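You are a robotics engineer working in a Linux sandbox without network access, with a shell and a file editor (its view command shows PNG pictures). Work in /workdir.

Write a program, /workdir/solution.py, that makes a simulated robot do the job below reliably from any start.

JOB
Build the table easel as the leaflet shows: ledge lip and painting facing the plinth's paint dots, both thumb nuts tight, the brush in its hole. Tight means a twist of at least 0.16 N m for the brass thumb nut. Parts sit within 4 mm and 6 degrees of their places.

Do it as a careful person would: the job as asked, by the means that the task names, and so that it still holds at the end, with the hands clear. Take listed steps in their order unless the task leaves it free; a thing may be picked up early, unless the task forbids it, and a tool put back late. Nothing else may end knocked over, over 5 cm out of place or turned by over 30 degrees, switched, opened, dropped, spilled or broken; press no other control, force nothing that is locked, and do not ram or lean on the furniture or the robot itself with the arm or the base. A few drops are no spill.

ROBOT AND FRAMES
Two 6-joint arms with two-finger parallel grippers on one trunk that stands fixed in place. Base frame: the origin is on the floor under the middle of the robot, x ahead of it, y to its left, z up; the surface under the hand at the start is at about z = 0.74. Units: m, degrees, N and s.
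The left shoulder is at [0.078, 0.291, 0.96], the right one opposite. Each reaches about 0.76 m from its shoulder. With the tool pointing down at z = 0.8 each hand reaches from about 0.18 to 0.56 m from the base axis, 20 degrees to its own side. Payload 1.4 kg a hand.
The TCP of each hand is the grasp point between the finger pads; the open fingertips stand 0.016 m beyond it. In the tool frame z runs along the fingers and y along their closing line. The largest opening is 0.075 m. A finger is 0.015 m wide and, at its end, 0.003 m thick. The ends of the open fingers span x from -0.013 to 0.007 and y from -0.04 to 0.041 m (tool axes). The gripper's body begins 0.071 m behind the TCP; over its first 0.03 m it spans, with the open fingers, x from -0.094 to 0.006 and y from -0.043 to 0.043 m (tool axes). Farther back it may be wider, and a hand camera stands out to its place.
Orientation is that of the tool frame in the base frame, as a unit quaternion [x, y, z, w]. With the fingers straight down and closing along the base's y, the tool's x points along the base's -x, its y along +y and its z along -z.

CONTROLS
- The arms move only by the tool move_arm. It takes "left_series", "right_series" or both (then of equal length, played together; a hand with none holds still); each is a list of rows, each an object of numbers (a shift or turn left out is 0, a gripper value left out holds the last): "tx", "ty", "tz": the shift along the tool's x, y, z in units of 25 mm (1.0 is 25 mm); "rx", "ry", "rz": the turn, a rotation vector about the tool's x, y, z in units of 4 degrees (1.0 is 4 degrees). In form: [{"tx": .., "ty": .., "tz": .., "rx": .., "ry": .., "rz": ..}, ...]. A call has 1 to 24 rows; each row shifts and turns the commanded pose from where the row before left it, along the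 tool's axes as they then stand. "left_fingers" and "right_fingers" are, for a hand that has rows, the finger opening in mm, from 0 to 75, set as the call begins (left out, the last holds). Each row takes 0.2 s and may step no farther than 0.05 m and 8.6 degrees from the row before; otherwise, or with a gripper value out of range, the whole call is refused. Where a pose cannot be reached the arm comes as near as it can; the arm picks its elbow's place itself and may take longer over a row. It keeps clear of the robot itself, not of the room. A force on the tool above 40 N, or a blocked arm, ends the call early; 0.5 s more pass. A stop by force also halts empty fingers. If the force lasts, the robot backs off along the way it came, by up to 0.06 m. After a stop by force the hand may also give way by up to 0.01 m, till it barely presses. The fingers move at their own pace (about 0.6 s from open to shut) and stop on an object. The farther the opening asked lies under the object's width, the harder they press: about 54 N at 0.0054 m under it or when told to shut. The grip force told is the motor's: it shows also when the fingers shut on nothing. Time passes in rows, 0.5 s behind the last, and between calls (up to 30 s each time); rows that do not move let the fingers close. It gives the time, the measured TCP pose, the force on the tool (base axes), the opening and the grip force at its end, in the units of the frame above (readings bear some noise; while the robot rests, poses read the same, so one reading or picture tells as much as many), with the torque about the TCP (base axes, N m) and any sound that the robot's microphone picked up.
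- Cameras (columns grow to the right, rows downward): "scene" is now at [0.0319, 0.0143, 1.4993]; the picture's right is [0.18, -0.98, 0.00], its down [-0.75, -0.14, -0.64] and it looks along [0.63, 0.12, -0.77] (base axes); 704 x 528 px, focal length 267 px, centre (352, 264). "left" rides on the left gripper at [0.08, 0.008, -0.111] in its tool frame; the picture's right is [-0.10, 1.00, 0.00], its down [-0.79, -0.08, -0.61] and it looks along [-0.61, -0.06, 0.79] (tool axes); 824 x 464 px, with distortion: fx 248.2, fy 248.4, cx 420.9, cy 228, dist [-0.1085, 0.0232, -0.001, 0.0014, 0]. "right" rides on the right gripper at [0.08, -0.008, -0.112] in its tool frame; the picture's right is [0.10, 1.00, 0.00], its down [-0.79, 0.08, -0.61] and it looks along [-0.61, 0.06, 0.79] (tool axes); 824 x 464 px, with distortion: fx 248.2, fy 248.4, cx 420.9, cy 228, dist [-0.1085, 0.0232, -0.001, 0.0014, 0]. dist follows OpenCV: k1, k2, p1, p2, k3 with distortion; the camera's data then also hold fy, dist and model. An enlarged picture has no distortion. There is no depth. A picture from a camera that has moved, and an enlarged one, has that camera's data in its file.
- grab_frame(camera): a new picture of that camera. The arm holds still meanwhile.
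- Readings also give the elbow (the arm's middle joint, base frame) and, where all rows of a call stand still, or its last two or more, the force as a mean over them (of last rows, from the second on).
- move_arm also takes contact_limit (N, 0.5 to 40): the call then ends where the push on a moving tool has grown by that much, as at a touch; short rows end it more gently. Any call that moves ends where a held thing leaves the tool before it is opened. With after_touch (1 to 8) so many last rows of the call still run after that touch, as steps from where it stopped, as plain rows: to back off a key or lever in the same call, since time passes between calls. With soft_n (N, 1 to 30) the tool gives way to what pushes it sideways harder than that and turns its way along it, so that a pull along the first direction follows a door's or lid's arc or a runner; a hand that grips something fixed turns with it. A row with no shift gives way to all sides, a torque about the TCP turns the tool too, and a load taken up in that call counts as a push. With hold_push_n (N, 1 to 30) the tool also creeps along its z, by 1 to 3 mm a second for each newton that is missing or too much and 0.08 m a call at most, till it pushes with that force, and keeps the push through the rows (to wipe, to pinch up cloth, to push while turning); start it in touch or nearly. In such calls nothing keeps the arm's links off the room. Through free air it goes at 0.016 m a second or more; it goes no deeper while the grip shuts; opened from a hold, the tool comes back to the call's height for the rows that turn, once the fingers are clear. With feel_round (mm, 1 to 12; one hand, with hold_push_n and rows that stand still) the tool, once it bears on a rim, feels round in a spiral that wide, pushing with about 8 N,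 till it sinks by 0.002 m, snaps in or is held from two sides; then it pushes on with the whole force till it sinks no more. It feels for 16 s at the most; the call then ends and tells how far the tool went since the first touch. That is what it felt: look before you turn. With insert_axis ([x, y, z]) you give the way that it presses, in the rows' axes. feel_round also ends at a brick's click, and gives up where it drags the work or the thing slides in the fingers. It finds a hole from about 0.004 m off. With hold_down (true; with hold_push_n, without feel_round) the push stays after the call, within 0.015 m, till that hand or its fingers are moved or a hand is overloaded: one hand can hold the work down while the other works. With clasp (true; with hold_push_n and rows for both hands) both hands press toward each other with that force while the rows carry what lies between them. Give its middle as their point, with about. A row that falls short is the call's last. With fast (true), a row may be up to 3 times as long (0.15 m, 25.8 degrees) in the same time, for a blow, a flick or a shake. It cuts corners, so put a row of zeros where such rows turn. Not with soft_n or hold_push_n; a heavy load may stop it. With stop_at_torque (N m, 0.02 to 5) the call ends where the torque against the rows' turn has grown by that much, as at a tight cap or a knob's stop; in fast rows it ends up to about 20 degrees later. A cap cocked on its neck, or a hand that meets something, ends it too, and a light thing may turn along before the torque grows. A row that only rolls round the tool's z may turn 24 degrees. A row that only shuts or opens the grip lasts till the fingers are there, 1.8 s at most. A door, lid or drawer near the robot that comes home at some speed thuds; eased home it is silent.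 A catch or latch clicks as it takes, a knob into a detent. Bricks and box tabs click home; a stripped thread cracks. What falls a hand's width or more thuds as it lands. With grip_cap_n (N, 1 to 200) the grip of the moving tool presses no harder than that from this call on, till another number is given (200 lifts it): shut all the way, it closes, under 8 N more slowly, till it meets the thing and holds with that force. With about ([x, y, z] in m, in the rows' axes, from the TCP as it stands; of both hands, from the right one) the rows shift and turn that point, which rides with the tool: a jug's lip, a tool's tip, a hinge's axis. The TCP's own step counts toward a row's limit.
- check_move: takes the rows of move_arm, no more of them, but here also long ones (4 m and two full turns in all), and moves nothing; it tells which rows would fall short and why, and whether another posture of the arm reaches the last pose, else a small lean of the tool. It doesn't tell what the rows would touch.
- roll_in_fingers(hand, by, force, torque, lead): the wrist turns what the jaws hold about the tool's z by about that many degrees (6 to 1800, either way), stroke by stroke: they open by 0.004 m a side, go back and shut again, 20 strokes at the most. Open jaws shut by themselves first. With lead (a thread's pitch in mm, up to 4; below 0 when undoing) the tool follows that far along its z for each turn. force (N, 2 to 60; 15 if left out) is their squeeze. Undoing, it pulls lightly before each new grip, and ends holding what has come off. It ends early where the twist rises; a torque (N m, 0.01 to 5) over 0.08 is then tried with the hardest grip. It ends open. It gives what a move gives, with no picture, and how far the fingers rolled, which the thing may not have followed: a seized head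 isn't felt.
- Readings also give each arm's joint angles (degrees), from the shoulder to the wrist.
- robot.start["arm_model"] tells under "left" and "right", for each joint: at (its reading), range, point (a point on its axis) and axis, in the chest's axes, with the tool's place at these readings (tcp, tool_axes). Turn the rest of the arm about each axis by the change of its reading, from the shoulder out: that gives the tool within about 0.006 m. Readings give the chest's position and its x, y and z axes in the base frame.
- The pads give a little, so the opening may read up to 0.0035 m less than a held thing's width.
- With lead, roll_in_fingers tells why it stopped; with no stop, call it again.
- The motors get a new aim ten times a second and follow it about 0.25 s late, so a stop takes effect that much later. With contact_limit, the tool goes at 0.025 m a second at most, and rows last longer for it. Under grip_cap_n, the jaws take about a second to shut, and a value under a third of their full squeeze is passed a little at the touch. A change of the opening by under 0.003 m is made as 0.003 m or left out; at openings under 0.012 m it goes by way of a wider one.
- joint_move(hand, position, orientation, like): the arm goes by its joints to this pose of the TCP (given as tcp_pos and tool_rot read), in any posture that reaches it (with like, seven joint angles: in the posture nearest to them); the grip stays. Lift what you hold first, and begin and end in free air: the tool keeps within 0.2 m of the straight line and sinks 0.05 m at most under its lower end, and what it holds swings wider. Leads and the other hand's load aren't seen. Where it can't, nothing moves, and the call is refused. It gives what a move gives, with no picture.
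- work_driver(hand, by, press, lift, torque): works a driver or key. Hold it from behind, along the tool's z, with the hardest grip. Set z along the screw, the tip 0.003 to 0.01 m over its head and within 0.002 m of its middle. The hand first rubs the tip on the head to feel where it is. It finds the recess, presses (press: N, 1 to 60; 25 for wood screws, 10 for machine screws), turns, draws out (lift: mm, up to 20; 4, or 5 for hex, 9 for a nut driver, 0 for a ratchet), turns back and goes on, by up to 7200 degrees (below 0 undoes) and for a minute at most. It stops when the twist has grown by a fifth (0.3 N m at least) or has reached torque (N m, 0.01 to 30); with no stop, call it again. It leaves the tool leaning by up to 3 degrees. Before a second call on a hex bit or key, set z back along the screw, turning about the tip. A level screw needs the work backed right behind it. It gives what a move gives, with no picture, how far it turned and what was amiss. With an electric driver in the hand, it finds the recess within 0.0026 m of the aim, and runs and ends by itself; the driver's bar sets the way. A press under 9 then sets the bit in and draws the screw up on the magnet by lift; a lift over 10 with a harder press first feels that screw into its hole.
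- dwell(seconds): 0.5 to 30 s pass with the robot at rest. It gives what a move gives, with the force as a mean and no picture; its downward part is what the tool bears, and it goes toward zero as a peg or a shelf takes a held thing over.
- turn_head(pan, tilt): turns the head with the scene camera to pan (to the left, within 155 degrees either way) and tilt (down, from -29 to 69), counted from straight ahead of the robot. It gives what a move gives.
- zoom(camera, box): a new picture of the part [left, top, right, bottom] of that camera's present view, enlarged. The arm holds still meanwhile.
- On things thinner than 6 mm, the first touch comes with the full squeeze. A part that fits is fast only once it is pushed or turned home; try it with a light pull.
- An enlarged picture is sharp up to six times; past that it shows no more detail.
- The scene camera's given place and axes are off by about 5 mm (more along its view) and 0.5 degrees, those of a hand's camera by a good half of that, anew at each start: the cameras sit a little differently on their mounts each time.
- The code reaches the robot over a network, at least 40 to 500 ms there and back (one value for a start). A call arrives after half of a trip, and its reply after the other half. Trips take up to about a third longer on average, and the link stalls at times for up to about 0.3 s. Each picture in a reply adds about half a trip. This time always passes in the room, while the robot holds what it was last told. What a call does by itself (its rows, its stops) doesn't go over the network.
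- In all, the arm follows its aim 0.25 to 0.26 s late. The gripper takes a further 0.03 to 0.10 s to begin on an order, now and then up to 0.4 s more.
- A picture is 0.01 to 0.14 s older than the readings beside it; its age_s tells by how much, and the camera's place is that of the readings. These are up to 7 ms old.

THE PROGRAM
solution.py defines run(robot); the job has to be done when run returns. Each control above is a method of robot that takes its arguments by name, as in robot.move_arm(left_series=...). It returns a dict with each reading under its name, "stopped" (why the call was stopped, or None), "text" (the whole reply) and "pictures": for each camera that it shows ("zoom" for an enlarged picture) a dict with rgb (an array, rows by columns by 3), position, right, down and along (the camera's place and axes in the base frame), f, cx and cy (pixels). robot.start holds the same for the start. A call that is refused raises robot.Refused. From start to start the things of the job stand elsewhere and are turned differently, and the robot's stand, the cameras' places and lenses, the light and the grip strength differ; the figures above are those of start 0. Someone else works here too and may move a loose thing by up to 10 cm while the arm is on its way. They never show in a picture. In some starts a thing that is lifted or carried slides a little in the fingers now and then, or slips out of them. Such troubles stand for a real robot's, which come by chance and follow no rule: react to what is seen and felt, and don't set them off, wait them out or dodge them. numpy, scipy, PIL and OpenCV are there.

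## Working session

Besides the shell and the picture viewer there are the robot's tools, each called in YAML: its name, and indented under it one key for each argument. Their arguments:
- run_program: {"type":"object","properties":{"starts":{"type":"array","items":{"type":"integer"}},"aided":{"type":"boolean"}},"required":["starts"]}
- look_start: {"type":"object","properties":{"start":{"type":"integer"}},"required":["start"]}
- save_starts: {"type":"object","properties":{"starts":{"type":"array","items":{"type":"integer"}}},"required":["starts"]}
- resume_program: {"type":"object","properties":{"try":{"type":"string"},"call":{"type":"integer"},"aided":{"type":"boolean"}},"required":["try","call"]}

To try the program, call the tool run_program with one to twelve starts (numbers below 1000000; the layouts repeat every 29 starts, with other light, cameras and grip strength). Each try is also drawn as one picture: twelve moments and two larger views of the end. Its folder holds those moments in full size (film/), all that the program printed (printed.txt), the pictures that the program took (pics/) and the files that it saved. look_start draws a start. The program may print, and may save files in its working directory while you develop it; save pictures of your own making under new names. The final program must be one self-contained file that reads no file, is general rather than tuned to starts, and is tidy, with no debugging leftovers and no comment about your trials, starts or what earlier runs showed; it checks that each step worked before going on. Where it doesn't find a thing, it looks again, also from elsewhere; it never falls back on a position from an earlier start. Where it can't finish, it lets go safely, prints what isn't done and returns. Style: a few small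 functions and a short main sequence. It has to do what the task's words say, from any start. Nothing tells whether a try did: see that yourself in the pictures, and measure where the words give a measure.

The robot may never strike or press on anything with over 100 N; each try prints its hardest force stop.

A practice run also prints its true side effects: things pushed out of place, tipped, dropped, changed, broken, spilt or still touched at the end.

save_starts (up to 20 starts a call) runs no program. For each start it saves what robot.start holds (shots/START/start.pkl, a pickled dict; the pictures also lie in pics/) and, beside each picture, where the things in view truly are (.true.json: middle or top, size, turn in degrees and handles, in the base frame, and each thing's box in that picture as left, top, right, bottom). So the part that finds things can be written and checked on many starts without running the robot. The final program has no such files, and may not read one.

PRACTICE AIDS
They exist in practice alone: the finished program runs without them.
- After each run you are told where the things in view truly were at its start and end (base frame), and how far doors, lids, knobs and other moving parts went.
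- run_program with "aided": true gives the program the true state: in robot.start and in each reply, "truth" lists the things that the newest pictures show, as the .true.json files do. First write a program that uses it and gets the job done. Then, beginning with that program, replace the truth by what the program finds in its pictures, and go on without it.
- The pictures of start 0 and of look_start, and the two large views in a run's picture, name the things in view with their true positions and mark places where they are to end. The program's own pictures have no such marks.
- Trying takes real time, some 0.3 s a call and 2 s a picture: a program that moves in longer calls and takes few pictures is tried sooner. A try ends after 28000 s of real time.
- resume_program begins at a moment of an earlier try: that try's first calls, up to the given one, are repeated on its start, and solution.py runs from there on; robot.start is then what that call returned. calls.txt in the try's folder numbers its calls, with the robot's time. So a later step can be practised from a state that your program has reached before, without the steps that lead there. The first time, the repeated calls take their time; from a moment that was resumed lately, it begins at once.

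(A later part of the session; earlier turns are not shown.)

```bash
cd /workdir; cat src/f_plan.py src/g_bench.py
```

```text
# ---------------------------------------------------------------- planning

def clearance(moving, fixed, enough=20.0):
    """For each of a row of placings, how far the moving bodies keep from the fixed ones."""
    def inside(shape, poses, other):
        middle, radius = (shape.low + shape.high) / 2, norm(shape.high - shape.low) / 2
        near = np.flatnonzero((gaps > -3) & (other.distance(apply(poses, middle[None])[:, 0]) < radius + enough))
        for rows in np.array_split(near, len(near) // 200 + 1):
            points = apply(poses[rows], shape.points)
            close = ((points > other.low - enough) & (points < other.high + enough)).all(-1)
            np.minimum.at(gaps, rows[np.nonzero(close)[0]], other.distance(points[close]))

    gaps = np.full(len(moving[0][1]), enough)
    for other, T in fixed:
        for shape, poses in moving[::-1]:
            if shape is not LINKS[0] or other is SHAPES['room']:
                inside(shape, inv(T) @ poses, other)
                if other.spacing < 20:
                    inside(other, inv(poses) @ T, shape)
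    return gaps


def route(arm, goal, fixed):
    """Corners, in joint angles, of a way to goal on which the arm and what it holds keep clear."""
    def gaps(q):
        bodies = arm.bodies(q)
        if arm.held:
            bodies.append((arm.held.shape, bodies[-1][1] @ inv(arm.pose()) @ arm.held.pose()))
        return clearance(bodies, fixed, 30.0)

    def wanted(q):
        return np.minimum(25, np.minimum(*[gap - 1 + 0.6 * abs(q - end).max(1) for gap, end in zip(at_ends, ends)]))

    def vias(end, other):
        """The end itself, and free places above it, nearer the robot, and round about."""
        raised, room = arm.solve(shift(*box((0, -70), [0], (25, 60, 110, 170, 240)).T) @ arm.links(end)[-1])
        swung = rng.normal([0, -0.5, -0.2, 0.3, 0, 0], [0.3, 0.4, 0.5, 0.5, 0.3, 0.3], (24, 6))
        swung = end + np.linspace(5, 60, 24)[:, None] * swung + rng.uniform(0, 0.4, (24, 1)) * (other - end)
        q = np.vstack([raised[room > 3], np.clip(swung, LIMITS[0] + [8, 45, 45, 5, 12, 5], LIMITS[1] - 10)])
        return [tuple(joints) for joints in [end, *q[(gaps(q) > wanted(q)) & (margin(q) > 0)]]]

    @functools.cache
    def lack(a, b):
        q = np.linspace(a, b, int(abs(np.subtract(a, b)).max() / 2.5) + 2)
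        return max(0, (wanted(q) - gaps(q)).max())

    ends, best = np.array([arm.q, goal]), (14, None)
    at_ends = gaps(ends)
    ways = [(tuple(arm.q), a, b, tuple(goal)) for a, b in itertools.product(vias(*ends), vias(*ends[::-1]))]
    ways.sort(key=lambda way: norm(np.diff(way, axis=0) * [1, 1, 1, 0.7, 0.6, 0.25], axis=1).sum())
    for way in ways:
        legs = (way[:2], way[2:], way[1:3])
        if all(lack(*leg) < best[0] for leg in legs):
            best = max(lack(*leg) for leg in legs), way
        if best[0] < 0.5 or lack.cache_info().currsize > 250:
            break
    if best[1] is None:
        raise NoWay(f'no free way for the {arm.name} arm')
    return np.array(best[1][1:])


class Grasps:
    """The ways to hold a part: tool poses in its frame, with a cost each. Fingers that are set askew turn the part."""

    def __init__(self, kind, width, points, headings, tilts, skews=(0,), shies=(8,)):
        self.width, self.opening = width, min(75, width + 20)
        rows = list(itertools.product(enumerate(points), headings, tilts, shies))
        held = np.array([shift(*p) @ pointing(heading, tilt)[0] @ shift(z=-shy) for (_, p), heading, tilt, shy in rows])
        cost = np.array([0.3 * rank + abs(tilt) / 90 + (shy - shies[0]) / 3 for (rank, _), _, tilt, shy in rows])
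        fits = clearance([(hand_shape(self.opening), held)], [(SHAPES[kind], UP)]) > 4
        self.held, self.skew = np.tile(held[fits], (len(skews), 1, 1)), np.repeat(skews, fits.sum())
        self.taken, self.cost = self.held.copy(), np.tile(cost[fits], len(skews)) + abs(self.skew) / 6
        self.taken[:, :3, :3] = (turn('z', self.skew) @ self.held)[:, :3, :3]
        if kind == 'spacer':  # either end may count as its top
            steep = lean(self.held) < 140
            self.taken = np.vstack([self.taken, turn('x', 180) @ self.taken[steep]])
            self.held, self.skew, self.cost = (np.concatenate([a, a[steep]]) for a in (self.held, self.skew, self.cost))
        lying = RESTS[kind][0][0]
        lowest = apply(lying @ self.held, hand_shape(width).corners)[..., 2].min(1)
        self.undercut = np.maximum(0, apply(lying, SHAPES[kind].corners)[:, 2].min() - lowest)


ALL_ROUND, SQUARE, ALONG = range(0, 360, 15), range(0, 360, 90), (-90, 90)
OFFSETS = (0, 15, -15, 30, -30)
GRASPS = {
    'upright': Grasps('upright', 16, [(0, 0, z) for z in (20, 35, 0, -20)], SQUARE, range(40, 101, 5), shies=(4, 11)),
    'spacer': Grasps('spacer', 30, [(0, 0, 1), (0, 0, 5)], SQUARE, range(-70, 81, 5), (0, 15, -15, 30, -30)),
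    'ledge': Grasps('ledge', 54, [(-10.6, y, 2) for y in OFFSETS], ALONG, range(-40, 51, 5)),
    'clamp bar': Grasps('clamp bar', 32, [(0, y, 1) for y in OFFSETS], ALONG, range(-40, 51, 5), shies=(8, 11)),
    'rail': Grasps('rail', 24, [(0, y, 1) for y in OFFSETS], ALONG, range(-40, 51, 5), shies=(8, 12.5)),
    'canvas': Grasps('canvas', 12, [(0, y, 30) for y in (0, 20, -20, 40, -40)], ALONG, range(-40, 91, 10),
                     (0, 8, -8, 16, -16, 24, -24)),
    'nut': Grasps('nut', 28, [(0, 0, 2.5)], ALL_ROUND, range(-70, 71, 7), shies=(10, 13)),
    'brush': Grasps('brush', 12, [(0, 0, 10), (0, 0, -10)], ALL_ROUND, range(20, 91, 10), shies=(4, 11.5)),
}


def backed_off(T, distance=45.0):
    """Tool poses drawn back and up."""
    way = [0, 0, 1] - T[..., :3, 2]
    return shift(*np.moveaxis(distance * way / norm(way, axis=-1, keepdims=True), -1, 0)) @ T


def strain(arm, stages, opening, fixed, wanted=True, spare=0):
    """The cost of standing at a series of stages, each a row of tool poses: infinite where the arm cannot."""
    solved = [arm.solve(T) for T in stages]
    room = np.min([room for _, room in solved], 0)
    cost = np.where((room > 2 + spare) & wanted, np.maximum(0, 12 - room) ** 2 / 60, np.inf)
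    for q, _ in solved:
        left = np.isfinite(cost)
        moving = arm.bodies(q[left], opening)
        for body in fixed * bool(left.any()):
            wish = 5.0 if body[0] in SUPPORTS else 11.0
            gaps = clearance(moving, [body], wish)
            cost[left] += np.where(gaps > 0.5 + spare, 1.7 * (1 - gaps / wish) ** 2, np.inf)
    return cost


def pick_costs(arm, kind, T, fixed):
    """For each grasp, the cost of taking up or setting down a part that lies at T."""
    grasps = GRASPS[kind]
    tools = T @ grasps.taken
    stages = [tools, backed_off(tools), backed_off(tools, 20), shift(z=35) @ tools]
    return grasps.cost + strain(arm, stages, grasps.opening, fixed)


def place_costs(arm, kind, seat, held, fixed, spare=0):
    """For each tool pose in the part, the best way to lower it to its seat: cost, turn and height of letting go."""
    fitting = FITTINGS[kind]
    tools, back = np.unique(products(fitting.turns, held).round(3) + 0, axis=0, return_inverse=True)
    cost, lowest, going = np.zeros(len(tools)), np.full(len(tools), np.inf), np.ones(len(tools), bool)
    for height in np.linspace(fitting.depth + 15, 0, int(fitting.depth / 12) + 3):
        here = strain(arm, [shift(z=height) @ seat @ tools], GRASPS[kind].width + 10, fixed, going, spare)
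        going &= np.isfinite(here)
        cost[going], lowest[going] = np.maximum(cost, here)[going], height
    cost = np.where(lowest <= fitting.slide, cost + lowest / 25 + 3 * (lowest > 78), np.inf)
    back = back.reshape(len(fitting.turns), -1)
    best = cost[back].argmin(0)
    chosen = back[best, np.arange(len(held))]
    return cost[chosen], fitting.turns[best], lowest[chosen]


class Fitting:
    """How a part goes in, at places and a height on the plinth. Above its seat it comes clear of everything at
    depth, and meets the rims of other things at the heights of the mouths.
    It may be left to slide the last part of the way."""

    def __init__(self, places, height, depth, mouths, slide, symmetry):
        self.seats, self.depth, self.mouths, self.slide = [shift(*p, height) for p in places], depth, mouths, slide
        self.turns = turn('z', np.arange(symmetry) * 360 / symmetry)


POSTS, MIDDLE = [(POST_X, POST_Y), (POST_X, -POST_Y)], [(POST_X, 0)]
FITTINGS = {'upright': Fitting(POSTS, 83, 20, {'plinth': 20}, 0, 4), 'spacer': Fitting(POSTS, 12, 186, {'upright': 164}, 110, 4),
            'ledge': Fitting(MIDDLE, 32, 162, {'upright': 140}, 100, 1), 'canvas': Fitting(MIDDLE, 82, 12, {'ledge': 8}, 0, 1),
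            'clamp bar': Fitting(MIDDLE, 135, 58, {'upright': 37, 'canvas': 5}, 0, 2),
            'rail': Fitting(MIDDLE, 165, 26, {'upright': 26}, 0, 2), 'nut': Fitting(POSTS, 185, 9, {'rail': 9}, 0, 24),
            'brush': Fitting([BRUSH_HOLE], 47.5, 20, {'plinth': 20}, 0, 24)}


# ---------------------------------------------------------------- looking

PARTS = ['canvas', 'brush', 'clamp bar', 'ledge', 'rail', 'upright', 'upright', 'spacer', 'spacer', 'nut', 'nut']
PARK = {'left': shift(280, 480, 1120) @ pointing(35, 65)[0], 'right': shift(300, -360, 1120) @ pointing(-10, 65)[0]}
NUDGED = np.array([1.0, 1.0, 0, 0, 0, 0.4])
WHOLE_TABLE = (480, 50)


def flat(T, height):
    return shift(T[0, 3], T[1, 3], height) @ turn('z', yaw(T))


class Bench:
    """The robot, the things before it, and the ways of looking at them."""

    def __init__(self, robot):
        self.robot, self.arms = robot, [Arm(robot, 'left'), Arm(robot, 'right')]
        self.lenses = {name: Lens(picture) for name, picture in robot.start['pictures'].items()}
        self.head = Thing('scene').put(camera_pose(robot.start['pictures']['scene']), [5, 5, 8, 0.5, 0.5, 0.5])
        self.plinth, self.room, self.parts = Thing('plinth'), Thing('room'), [Thing(kind) for kind in PARTS]
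        self.things = [self.plinth, Thing('deck').put(UP, np.zeros(6))] + self.parts

    def other(self, arm):
        return self.arms[arm is self.arms[0]]

    def bodies(self, *but):
        """The shapes and poses of all that is known, but for the given things and arms."""
        things = [(t.shape, t.pose()) for t in self.things if t.known and t not in but]
        return things + [body for arm in self.arms if arm not in but for body in arm.bodies(arm.q)]

    def screens(self, thing):
        """What may hide the thing from a camera, each with a margin."""
        return [(shape, T, 12 if shape in LINKS else 1 if shape in SHAPES.values() else 2.5)
                for shape, T in self.bodies(thing) if shape is not SHAPES['room']]

    def look(self, camera, *things, points=None):
        """A new picture, enlarged to show the things or the points."""
        if things:
            points = np.vstack([apply(thing.pose(), thing.shape.points) for thing in things])
        if points is None:
            picture = self.robot.grab_frame(camera=camera.kind)['pictures'][camera.kind]
        else:
            box = self.lenses[camera.kind].box(apply(inv(camera.pose()), points))
            picture = self.robot.zoom(camera=camera.kind, box=box)['pictures']['zoom']
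        arm = camera.parent
        if arm:
            arm.note(joint_angles(arm.side, inv(arm.shoulder) @ camera_pose(picture) @ inv(arm.mount)))
        return View(picture, camera)

    def observe(self, thing, view, enough=0.5, tries=2):
        """Corrects the belief by where the thing shows in the view. Only the plinth calibrates the robot.
        Gives the score of the sighting, or 0."""
        robot = np.concatenate([self.head.slots] + [np.r_[arm.slots[:18], arm.camera.slots] for arm in self.arms])
        expected, H = belief.predict(view.camera, thing)
        doubt, screens, best = H @ belief.P @ H.T + spread([0.3] * 6), self.screens(thing), (0,)
        for _ in range(tries):
            best = max(best, sighting(view, thing, expected, doubt, screens), key=lambda seen: seen[0])
            if best[0] > enough + 0.25:
                break
        fixed = [] if thing is self.plinth else robot
        return best[0] * (best[0] > enough and belief.update(view.camera, thing, *best[1:], fixed))

    def see(self, thing, camera):
        return self.observe(thing, self.look(camera, thing))

    def go(self, arm, q):
        arm.travel(route(arm, q, self.bodies(arm, arm.held)), 24 if arm.held else 36)

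    def park(self, *arms):
        for arm in arms:
            q = arm.solve(PARK[arm.name])[0]
            if abs(q - arm.q).max() > 8:
                self.go(arm, q)

    def tiles(self):
        return [self.look(self.head, points=box((170, 790), (y - 240, y + 240), [TABLE + 20]))
                for y in (-340, -80, 180, 460)]

    def reconsider(self, thing, view, enough):
        """Searches afresh around the thing's place. Tells whether it matches well enough there in some pose."""
        reach = norm(thing.shape.high - thing.shape.low) / 2 + 20
        return search(thing, [view], thing.pose()[:3, 3], reach, self.screens(thing), enough) > enough

    def find(self, thing, views, middle=WHOLE_TABLE, reach=620):
        """Searches the views for the thing, and makes sure of each likely place by an enlarged picture."""
        screens = self.screens(thing)
        while len(screens) < len(self.screens(thing)) + 3 and search(thing, views, middle, reach, screens, 0.5) > 0.5:
            around = apply(thing.pose(), thing.shape.corners)[:, None] + box((-20, 20), (-20, 20), [0])
            if self.reconsider(thing, self.look(views[0].camera, points=around.reshape(-1, 3)), 0.62):
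                return True
            screens.append((thing.shape, thing.pose(), 1))
            thing.lose()
        return False

    def lookouts(self, last):
        """Ever more pictures, each with the middle and reach of what it shows: near the last place first."""
        for arm in self.arms:
            if norm(arm.pose()[:3, 3] - last) < 130 and not arm.held:
                yield [self.look(arm.camera)], last, 130
        self.park(*self.arms)
        yield [self.look(self.head, points=box((-150, 150), (-150, 150), [0]) + [*last[:2], TABLE + 20])], last, 170
        yield self.tiles(), WHOLE_TABLE, 620
        regions = box((360, 600), self.plinth.pose()[1, 3] + np.array([-440, -220, 0, 220, 440]), [TABLE + 18])
        for middle in sorted(regions, key=lambda middle: norm(middle - last)):
            arm = self.arms[int(middle[1] < 0)]
            self.park(self.other(arm))
            if not arm.held and self.watch(arm, middle + box(*[np.linspace(-110, 110, 5)] * 2, [0]), steep=0.95):
                yield [self.look(arm.camera)], middle, 200

    def locate(self, thing):
        """Looks for a thing that is not where it was thought to be."""
        for views, middle, reach in self.lookouts(thing.pose()[:3, 3]):
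            if self.find(thing, views, middle, reach):
                return thing
        raise Trouble(f'the {thing.kind} was not found')

    def mind_plinth(self):
        """Checks where the plinth stands, since it is loose on the table."""
        self.plinth.loosen(NUDGED)
        if not self.see(self.plinth, self.head):
            self.park(*self.arms)
            self.plinth.loosen(6 * NUDGED)
            if not self.see(self.plinth, self.head):
                self.locate(self.plinth)

    def survey(self):
        """Finds the plinth, the parts and what else stands on the table."""
        self.park(*self.arms)
        views = self.tiles()
        if not self.find(self.plinth, views):
            self.locate(self.plinth)
        self.plinth.put(flat(self.plinth.pose(), TABLE + 26), [20, 20, 0, 0, 0, 3])
        self.see(self.plinth, self.head)
        self.things.append(self.room.put(flat(self.plinth.pose(), TABLE), np.zeros(6)))
        belief.table_front = self.plinth.pose()[0, 3] - 235
        whole, (canvas, brush, *others) = self.look(self.head), self.parts
        self.find(canvas, views)
        self.find(brush, views)
        for kind, anchor, sigma in (('bar board', canvas, (4, 4, 2)), ('upright board', brush, (4, 4, 5)),
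                                    ('leaflet', self.plinth, (25, 40, 8))):
            if anchor.known:
                T = flat(anchor.pose(), TABLE) @ shift(295 * (kind == 'leaflet'))
                T[:3, :3] = (anchor if anchor is canvas else self.plinth).pose()[:3, :3]
                self.things.append(Thing(kind).put(flat(T, TABLE), [*sigma[:2], 0, 0, 0, sigma[2]]))
                self.observe(self.things[-1], whole, 0.45, 4)
        for thing in others:
            self.find(thing, views)

    def viewpoints(self, arm, points, bodies):
        """Joint angles from which the hand's camera faces the points, its place there, and the share of them it sees."""
        azimuth, slope, far, roll, up, aside = rng.uniform([0, 105, 170, 0, 14, -25], [360, 170, 420, 360, 28, 25], (5000, 6)).T
        cameras = (shift(*points.mean(0)) @ turn('z', azimuth) @ turn('y', slope) @ shift(z=-far)
                   @ turn('z', roll) @ turn('x', -up) @ turn('y', aside))
        q, room = arm.solve(cameras @ inv(arm.mount))
        usable = np.flatnonzero(room > 8)[:300]
        usable = usable[clearance(arm.bodies(q[usable]), bodies, 50.0) > 45]
        q, cameras, lens = q[usable], cameras[usable], self.lenses[arm.name]
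        pixels = lens.pixels(apply(inv(cameras), points))
        seen = lens.holds(pixels, 10) & (pixels[..., 1] < 0.42 * lens.size[1])
        for shape, T in bodies:
            for i, point in enumerate(apply(inv(T), points)):
                seen[:, i] &= ~shape.hides(point, apply(inv(T), cameras[:, :3, 3]), 8 * (shape in LINKS))
        return q, cameras[:, :3, 3], seen.mean(1)

    def watch(self, arm, points, across=None, coming=(), steep=0.6):
        """Brings the free hand to where it sees the points, if possible across the line of sight of another eye.
        It keeps away from bodies that are still coming."""
        q, eyes, share = self.viewpoints(arm, points, self.bodies(arm) + list(coming))
        rays = eyes - points.mean(0)
        far = norm(rays, axis=1)
        costs = -3 * share / (share.max(initial=0) + 0.01) + far / 500 + abs(q - arm.q).max(1) / 300 + abs(rays[:, 2] / far - steep)
        if across is not None:
            other = across - points.mean(0)
            costs += 1.5 * (rays @ other / far / norm(other)) ** 2
        for joints in q[np.argsort(costs)[:4]]:
            with contextlib.suppress(NoWay):
                self.go(arm, joints)
                return True
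        return False

    def calibrate(self, arm):
        """Learns the arm's errors from pictures of the plinth, taken in postures far apart from each other."""
        self.mind_plinth()
        arm.forget()
        arm.fingers(75)
        q, _, share = self.viewpoints(arm, apply(self.plinth.pose(), level(square(0, 0, 50, 85), 3)), self.bodies(arm))
        q = q[(share >= min(np.median(share), 0.75)) & (q[:, 2] > 60)]
        chosen = list(q[np.argsort(abs(q[:, 5]))[:1]])
        while len(chosen) < min(8, len(q)):
            chosen.append(q[norm((q[:, None] - chosen) * [1, 1, 1, 1, 1, 0.4], axis=-1).min(1).argmax()])
        good = 0
        for joints in sorted(chosen, key=lambda joints: joints[5]):
            with contextlib.suppress(NoWay):
                self.go(arm, joints)
                self.robot.dwell(seconds=3 if good < 2 else 0.5)
                good += self.observe(self.plinth, self.look(arm.camera), 0.55, 10) > 0
        self.park(arm)
        if good < 4 or not self.see(self.plinth, self.head):
            raise Trouble(f'the {arm.name} hand could not be calibrated')
```

```bash
cd /workdir; cat src/h_skills.py src/i_fit.py
```

```text
# ---------------------------------------------------------------- taking up and setting down

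IN_HAND = np.array([1.5, 0.4, 1.5, 0.8, 1.5, 0.8])  # how a part may lie when it is gripped, in the tool's axes
SLID = np.array([5, 0.3, 5, 0.6, 7, 0.6])  # and how it may slide in the fingers later
WORK_X = 365.0  # the plinth is drawn this near, to bring the whole easel within reach


def room_for(shape, way, margin):
    low, high = np.sort(apply(way, shape.corners), 0)[[0, -1]] + [[-margin], [margin]]
    return Shape(12).solid(box((low[0], high[0]), (low[1], high[1]), (3, 60)))


class Handler(Bench):
    def choose(self, thing, seat=None, T=None):
        """The cost, arm and grasp that are best for taking the thing from where it lies, or from T, to a seat."""
        plans, fixed = [], self.bodies(thing, *self.arms)
        for arm in self.arms:
            costs = pick_costs(arm, thing.kind, thing.pose() if T is None else T, fixed)
            usable = np.flatnonzero(np.isfinite(costs))
            if seat is None:
                costs += GRASPS[thing.kind].undercut
            elif len(usable):
                held = GRASPS[thing.kind].held[usable]
                costs[usable] += place_costs(arm, thing.kind, self.plinth.pose() @ seat, held, fixed)[0]
            plans.append((costs.min(), arm, costs.argmin()))
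        return min(plans, key=lambda plan: plan[0])

    def pick(self, thing, seat=None, doubting=True):
        """Takes the thing up, if possible in a way that suits the seat. Gives the arm that holds it."""
        cost, arm, grasp = self.choose(thing, seat)
        if np.isinf(cost):
            cost, arm, grasp = self.choose(thing)
        if np.isinf(cost):
            self.make_room(thing)
            return self.pick(thing, seat)
        grasps = GRASPS[thing.kind]
        self.park(self.other(arm))
        arm.fingers(grasps.opening)
        self.go(arm, arm.joints(backed_off(thing.pose() @ grasps.taken[grasp])))
        thing.loosen(2 * NUDGED)
        for distance in (20, 0):
            view = self.look(arm.camera, thing)
            score = self.observe(thing, view)
            if doubting and score < 0.72 and self.reconsider(thing, view, max(score + 0.08, 0.66)):
                return self.pick(thing, seat, False)
            if not score:
                thing.lose()
                self.locate(thing)
                raise Trouble(f'the {thing.kind} was not where it had been')
            tool = backed_off(thing.pose() @ grasps.taken[grasp], distance)
            arm.line(tool, 8)
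        arm.settle(tool, 2, [1, 1, 1])
        arm.fingers(0, 10.0 if grasps.skew[grasp] else 200.0)
        if not -4 < arm.width() - grasps.width < 4 + abs(grasps.skew[grasp]) / 2:
            arm.fingers(grasps.opening)
            thing.loosen(10 * NUDGED)
            raise Trouble(f'the {thing.kind} was not gripped')
        lying = inv(arm.pose()) @ thing.pose() @ grasps.taken[grasp]
        arm.held = thing.put(arm.pose() @ shift(lying[0, 3], 0, lying[2, 3]) @ inv(grasps.held[grasp]), IN_HAND, arm)
        lifted = shift(z=35) @ arm.pose()
        if grasps.skew[grasp]:
            with contextlib.suppress(Trouble):
                arm.line(shift(z=-15) @ lifted, 6)
            arm.fingers(0)
        arm.line(lifted, 6)
        self.check_grip(arm)
        return arm

    def make_room(self, thing):
        """Moves away the loose part that keeps the hands from the thing."""
        for other in self.parts:
            if other.known and other.seat is None and 0 < norm((other.pose() - thing.pose())[:3, 3]) < 200:
                other.known = False
                helps = np.isfinite(self.choose(thing)[0])
                other.known = True
                if helps and np.isfinite(self.choose(other)[0]):
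                    return self.set_down(self.pick(other), keep_free=[(room_for(thing.shape, UP, 70), thing.pose())])
        self.fetch(thing)

    def fetch(self, thing):
        """Hooks the shut fingertips behind a thing that cannot be gripped where it lies, and draws it away."""
        def hooks(way):
            corners = apply(thing.pose(), thing.shape.corners)
            tip = corners.mean(0) + way * (((corners - corners.mean(0)) @ way).max() + 10)
            return shift(*tip[:2], corners[:, 2].min() + 7) @ postures @ shift(z=-16)

        fixed, plans = self.bodies(thing, *self.arms), []
        postures = products(pointing(ALL_ROUND, range(0, 66, 8)), turn('z', [0, 90, -90, 110, -110]))
        for arm, way in itertools.product(self.arms, turn('z', np.arange(-90, 91, 22.5))[:, :3, 0]):
            lane = shift(*np.outer(-way, np.arange(10, 71, 10))) @ shift(z=4) @ thing.pose()
            pull = 10 * np.cumprod(clearance([(thing.shape, lane)], fixed, 2.0) > 0).sum()
            if pull >= 30:
                tools, far = hooks(way), norm(apply(inv(arm.shoulder) @ lane[0], np.zeros((1, 3))))
                costs = strain(arm, [shift(z=35) @ tools, tools, shift(*-pull * way) @ tools], 0, fixed,
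                               abs(postures[:, :3, 1] @ way) > 0.7 * abs(postures[:, :3, 0] @ way))
                plans.append((costs.min() + far / 5 - pull / 30, arm, way, pull, costs.argmin()))
        cost, arm, way, pull, best = min(plans, key=lambda plan: plan[0], default=[np.inf] * 5)
        if np.isfinite(cost):
            self.park(self.other(arm))
            arm.fingers(0)
            self.go(arm, arm.joints(shift(z=35) @ hooks(way)[best]))
            self.see(thing, arm.camera)
            arm.settle(hooks(way)[best], 3, [1, 1, 1])
            arm.line(shift(*-pull * way) @ hooks(way)[best], 5)
            arm.line(shift(*5 * way) @ shift(z=45) @ arm.pose())
        thing.lose()
        raise Trouble(f'the {thing.kind} was out of reach')

    def holds(self, arm):
        return arm.held is not None and arm.grips(GRASPS[arm.held.kind].width)

    def check_grip(self, arm):
        """Looks at how the part lies in the fingers, and feels whether it is still there."""
        if not self.holds(arm):
            raise Trouble(f'the {arm.held.kind} slipped out of the fingers')
        view = self.look(arm.camera, arm.held)
        for size in (0.2, 1, 2):
            arm.held.loosen(size * SLID)
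            if self.observe(arm.held, view):
                break

    def release(self, arm):
        thing = arm.held
        arm.relax()
        arm.fingers(GRASPS[thing.kind].width + 14)
        arm.held = None
        return thing.put(thing.pose(), [2, 2, 2, 1, 1, 3])

    def withdraw(self, arm):
        """Draws the empty hand back by the freest way."""
        T = arm.pose()
        ways = np.array([backed_off(T, 50), T @ shift(z=-50), shift(z=50) @ T])
        stages = [T @ twist(part * untwist(inv(T) @ ways)) for part in (0.4, 0.7, 1)]
        solved = [arm.solve(stage) for stage in stages]
        merit = sum(clearance(arm.bodies(q), self.bodies(arm), 6.0) + np.minimum(room, 0) * 3 for q, room in solved)
        q, room = arm.solve(between(T, ways[merit.argmax()], 8))
        if room[0] > -2:
            with contextlib.suppress(NoWay):
                arm.follow(q[np.cumprod(room > -2, dtype=bool)], 8)

    def free_spots(self, thing, fixed):
        """Poses in which the thing would lie on the table or on a board, with room around it."""
        way = RESTS[thing.kind][0][0]
        low, high = np.sort(apply(way, thing.shape.corners), 0)[[0, -1]]
        x, y, angle = rng.uniform([200, -450, 0], [600, 650, 360], (1500, 3)).T
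        spots = shift(x, y, TABLE + rng.choice([0, 8], len(x))) @ turn('z', angle)
        below = apply(spots, box((low[0] - 8, high[0] + 8), (low[1] - 8, high[1] + 8), [-3]))
        borne = np.any([(shape.distance(apply(inv(T), below)) < 0).all(1) for shape, T in fixed], 0)
        spots = spots[borne & (below[..., 0].min(1) > belief.table_front + 15)]
        return spots[clearance([(room_for(thing.shape, way, 18), spots)], fixed, 2.0) > 0] @ shift(z=-low[2]) @ way

    def set_down(self, arm, seat=None, keep_free=()):
        """Lays the held part on a free spot, if possible one from which it can be taken to its seat."""
        thing, fixed = arm.held, self.bodies(arm.held, *self.arms)
        spots = self.free_spots(thing, fixed + list(keep_free))
        if thing.kind == 'brush':
            fingers = inv(thing.own())[:3, 2]
            spots = spots @ turn('z', -90 - np.degrees(np.arctan2(fingers[1], fingers[0])))
        tools = spots @ inv(thing.own())
        gaps = np.maximum(0, 1.5 + apply(spots, thing.shape.corners)[..., 2].min(1)
                          - apply(tools, hand_shape(GRASPS[thing.kind].width).corners)[..., 2].min(1))
        tools = shift(z=gaps) @ tools
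        costs = strain(arm, [tools, backed_off(tools), shift(z=35) @ tools], GRASPS[thing.kind].width + 14, fixed)
        costs += norm(spots[:, :2, 3] - [WORK_X, self.plinth.pose()[1, 3]], axis=1) / 100
        ranked = np.argsort(costs)[:min(25, np.isfinite(costs).sum())]
        if not len(ranked):
            raise Trouble(f'there is no room to set the {thing.kind} down')
        best = next((i for i in ranked if seat is None or np.isfinite(self.choose(thing, seat, spots[i])[0])), ranked[0])
        spot = spots[best]
        self.park(self.other(arm))
        self.go(arm, arm.joints(shift(z=35) @ tools[best]))
        self.check_grip(arm)
        arm.line(shift(z=gaps[best] - 4) @ spot @ inv(thing.own()), 4)
        self.release(arm).put(shift(*thing.pose()[:2, 3] - spot[:2, 3]) @ spot, [2, 2, 2, 1, 1, 3])
        self.withdraw(arm)

    def recover(self):
        """Frees the hands after a step that did not work."""
        for arm in self.arms:
            if self.holds(arm):
                self.set_down(arm)
            elif arm.held:
                self.release(arm).lose()
            elif 5 < arm.width() < 35 and arm.reply[arm.name + '_grip_force'] > 3:
                arm.fingers(arm.opening + 14)
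            if clearance(arm.bodies(arm.q[None]), self.bodies(arm))[0] < 12:
                self.withdraw(arm)


# ---------------------------------------------------------------- fitting a part

class Fitter(Handler):
    takers, rim = (), 0  # the fitted things that the part in hand is to go into or over, and the height where it meets them

    def waggle(self, thing, degrees):
        """Allows for the play of the uprights in the plinth, with which the whole easel sways."""
        if thing is self.plinth:
            return thing.loosen(degrees * NUDGED)
        foot = inv(shift(*thing.seat[:2, 3], -10)) @ thing.base
        sways = untwist(inv(foot) @ np.array([turn('x', degrees), turn('y', degrees)]) @ foot)
        belief.fade(thing.slots, 1, sways.T @ sways)
        thing.loosen(degrees * np.array([0.7, 0.7, 0.3, 0.3 + (thing.kind != 'upright'), 0.3, 0.7]))

    def meet(self, thing, seat, kind):
        """Takes the things of this kind as those that the part is to meet next."""
        self.takers = [t for t in self.things if t.kind == kind
                       and (t is self.plinth or t.seat is not None and abs(t.seat[1, 3] - seat[1, 3]) < 100)]
        self.rim = seat[2, 3] + thing.shape.low[2] + FITTINGS[thing.kind].mouths[kind]
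        for taker in self.takers:
            if taker.parent:
                self.waggle(taker.put(self.plinth.pose() @ taker.seat, [0.7, 0.7, 0.7, 0.3, 0.3, 0.5], self.plinth), 1)

    def goal(self, seat):
        """The seat in the base frame, moved to where the things that take the part are seen to stand."""
        ends = [(t, np.array([[POST_X, y, self.rim]])) for t in self.takers for y in (-POST_Y, POST_Y)
                if t.parent and max(abs(y - t.seat[1, 3]), abs(y - seat[1, 3])) < 100]
        if ends:
            moved = np.vstack([apply(t.own() @ inv(t.seat), end) - end for t, end in ends])
            seat = shift(*moved.mean(0)[:2]) @ seat @ turn('z', np.degrees((moved[0, 0] - moved[-1, 0]) / (2 * POST_Y)))
        return self.plinth.pose() @ seat

    def off(self, thing, seat):
        """How far the thing's foot lies off where it would be on its seat."""
        return ((thing.pose() - self.goal(seat)) @ shift(z=thing.shape.low[2]))[:3, 3]

    def inspect(self, thing, seat):
        """Looks at the thing and at what takes it, with every camera that has it in view. Gives the scores."""
        foot = apply(thing.pose(), thing.shape.points[thing.shape.points[:, 2] < thing.shape.low[2] + 50])
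        around, views = np.vstack([foot + [0, 0, -25], foot + [30, 30, 0], foot - [30, 30, 0]]), []
        for camera in [arm.camera for arm in sorted(self.arms, key=lambda arm: arm.held is None)] + [self.head]:
            lens, T = self.lenses[camera.kind], inv(camera.pose()) @ thing.pose()
            if sight_test(lens, camera, thing.shape, self.screens(thing))(T, thing.shape.points).mean() > 0.12:
                whole = [apply(thing.pose(), thing.shape.points)] * (thing.parent is camera.parent)
                views.append(self.look(camera, points=np.vstack([around] + whole)))
        for taker in self.takers:
            self.waggle(taker, 0.3)
            for view in views:
                self.observe(taker, view)
        for size in (0.06, 1) if thing.seat is None else [0]:
            thing.loosen(size * SLID)
            scores = np.array([self.observe(thing, view) for view in views])
            if (scores > 0).sum() >= min(len(views), 2):
                break
        return scores

    def line_up(self, arm, seat, height):
        """Brings the held part to rest at a height above its seat, till it is seen to be right over it."""
        thing = arm.held
        for _ in range(3):
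            tool = shift(z=height) @ self.goal(seat) @ inv(thing.own())
            if norm((tool - arm.pose())[:3, 3]) > 5:
                arm.line(shift(z=4) @ tool, 8)
            arm.settle(tool, tip=thing.own() @ shift(z=thing.shape.low[2]))
            self.inspect(thing, seat)
            if norm(self.off(thing, seat)[:2]) < 1:
                break

    def carry(self, arm, seat, lowest):
        """Brings the held part over its seat, and the other hand's camera beside it."""
        thing, fitting = arm.held, FITTINGS[arm.held.kind]
        above, low = (shift(z=z) @ self.goal(seat) @ inv(thing.own()) for z in (fitting.depth + 15, lowest))
        self.go(arm, arm.joints(above))
        self.check_grip(arm)
        foot = apply(thing.pose(), some(thing.shape.points[thing.shape.points[:, 2] < thing.shape.low[2] + 3], 8))
        sides = apply(thing.pose(), 1.04 * some(thing.shape.points[thing.shape.points[:, 2] < thing.shape.low[2] + 40], 24))
        self.watch(self.other(arm), np.vstack([foot - [0, 0, 5], foot - [0, 0, 12], sides]), arm.camera.pose()[:3, 3],
                   arm.bodies(arm.joints(low)) * (fitting.depth > 40))

    def press(self, arm, seat, height, force=0, sway=0):
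        """Lowers the held part toward a height above its seat, pushing and circling. Gives the height it is at."""
        thing, now = arm.held, self.off(arm.held, seat)[2]
        part = np.linspace(0, 1, 13 if sway else int(abs(now - height) / 3) + 3)[1:]
        x, y = sway * abs(np.sin(np.pi * part)) ** 0.5 * [np.cos(4 * np.pi * part), np.sin(4 * np.pi * part)]
        poses = shift(x, y, now + part * (height - now)) @ self.goal(seat)
        arm.trace(arm.joints(poses @ inv(thing.own())), (0, 0, -force), thing.own() @ shift(z=thing.shape.low[2]))
        return self.off(thing, seat)[2]

    def rub(self, arm, seat, height, reach):
        """Rubs the held part lightly on the rim that it rests on, in a widening spiral."""
        thing, part = arm.held, np.linspace(0, 1, 23)
        radius = (reach + 2 * part - 1) * np.minimum(1, 12 * np.minimum(part, 1 - part))
        poses = shift(radius * np.cos(20 * part), radius * np.sin(20 * part), height) @ self.goal(seat)
        poses = poses @ turn('z', radius / 8 * np.sin(31 * part))
        arm.trace(arm.joints(poses @ inv(thing.own())), (0, 0, -1.2), thing.own() @ shift(z=thing.shape.low[2]))

    def enter(self, arm, seat, mouth, free):
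        """Gets the held part past a rim. If it hangs free, it is first lined up by sight."""
        thing, inside, dip = arm.held, max(mouth - 6, 2.5), max(mouth - 10, -2)
        for again in range(3):
            if free:
                self.line_up(arm, seat, mouth + 5)
            elif again:
                self.press(arm, seat, mouth + 7)
            height = self.press(arm, seat, dip)
            for reach in (4, 6, 8):
                if height > inside:
                    self.rub(arm, seat, height, reach)
                    height = self.press(arm, seat, dip)
            self.inspect(thing, seat)
            *aside, height = self.off(thing, seat)
            if height < inside and norm(aside) < 7:
                return
        raise Trouble(f'the {thing.kind} does not go in')

    def lower(self, arm, seat, height):
        """Slides the held part down to a height above its seat, shaking it where it binds."""
        now, stalls = self.off(arm.held, seat)[2], 0
        while now > height + 2 + stalls:
            aim = max(now - (8 if stalls else 15), height - 2)
            before, now = now, self.press(arm, seat, aim, 2 * stalls, 2 * (stalls > 0))
            stalls = stalls + 1 if now > before - 4 else 0
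            if stalls > 1 and now < FITTINGS[arm.held.kind].slide / 2:
                return
            if stalls > 3:
                raise Trouble(f'the {arm.held.kind} binds')

    def confirm(self, arm, thing):
        """Makes sure that the thing is on its seat."""
        self.takers = ()
        for again in range(4):
            if again:
                self.park(self.other(arm))
                self.watch(arm, apply(thing.pose(), some(thing.shape.points, 16)))
                self.waggle(thing, 1)
            if np.maximum(self.inspect(thing, thing.seat) - 0.5, 0).sum() > 0.2:
                return
        thing.lose()
        raise Trouble(f'the {thing.kind} is not on its seat')

    def insert(self, arm, seat):
        """Puts the held part on its seat; where the grasp does not allow that, sets it down for a new one."""
        thing, fitting = arm.held, FITTINGS[arm.held.kind]
        cost, turned, lowest = (values[0] for values in place_costs(
            arm, thing.kind, self.plinth.pose() @ seat, inv(thing.own())[None], self.bodies(thing, *self.arms), -2))
        if np.isinf(cost):
            return self.set_down(arm, seat)
        seat = seat @ turned
        (kind, mouth), *later = fitting.mouths.items()
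        self.meet(thing, seat, kind)
        self.carry(arm, seat, lowest)
        self.inspect(thing, seat)
        try:
            if fitting.depth > mouth + 10:
                arm.settle(shift(z=fitting.depth + 8) @ self.goal(seat) @ inv(thing.own()), 2)
            self.enter(arm, seat, mouth, True)
            for kind, mouth in later:
                self.meet(thing, seat, kind)
                self.inspect(thing, seat)
                self.lower(arm, seat, mouth + 6)
                self.enter(arm, seat, mouth, False)
            if fitting.slide:
                self.takers = ()
            self.lower(arm, seat, lowest)
        except Trouble:
            if self.holds(arm):
                arm.line(shift(z=fitting.depth + 12 - self.off(thing, seat)[2]) @ arm.pose(), 5)
                raise
        self.release(arm).put(self.goal(seat), [0.5, 0.5, 1, 0.7, 0.7, 1], self.plinth).seat = seat
        self.withdraw(arm)
        self.confirm(arm, thing)
```

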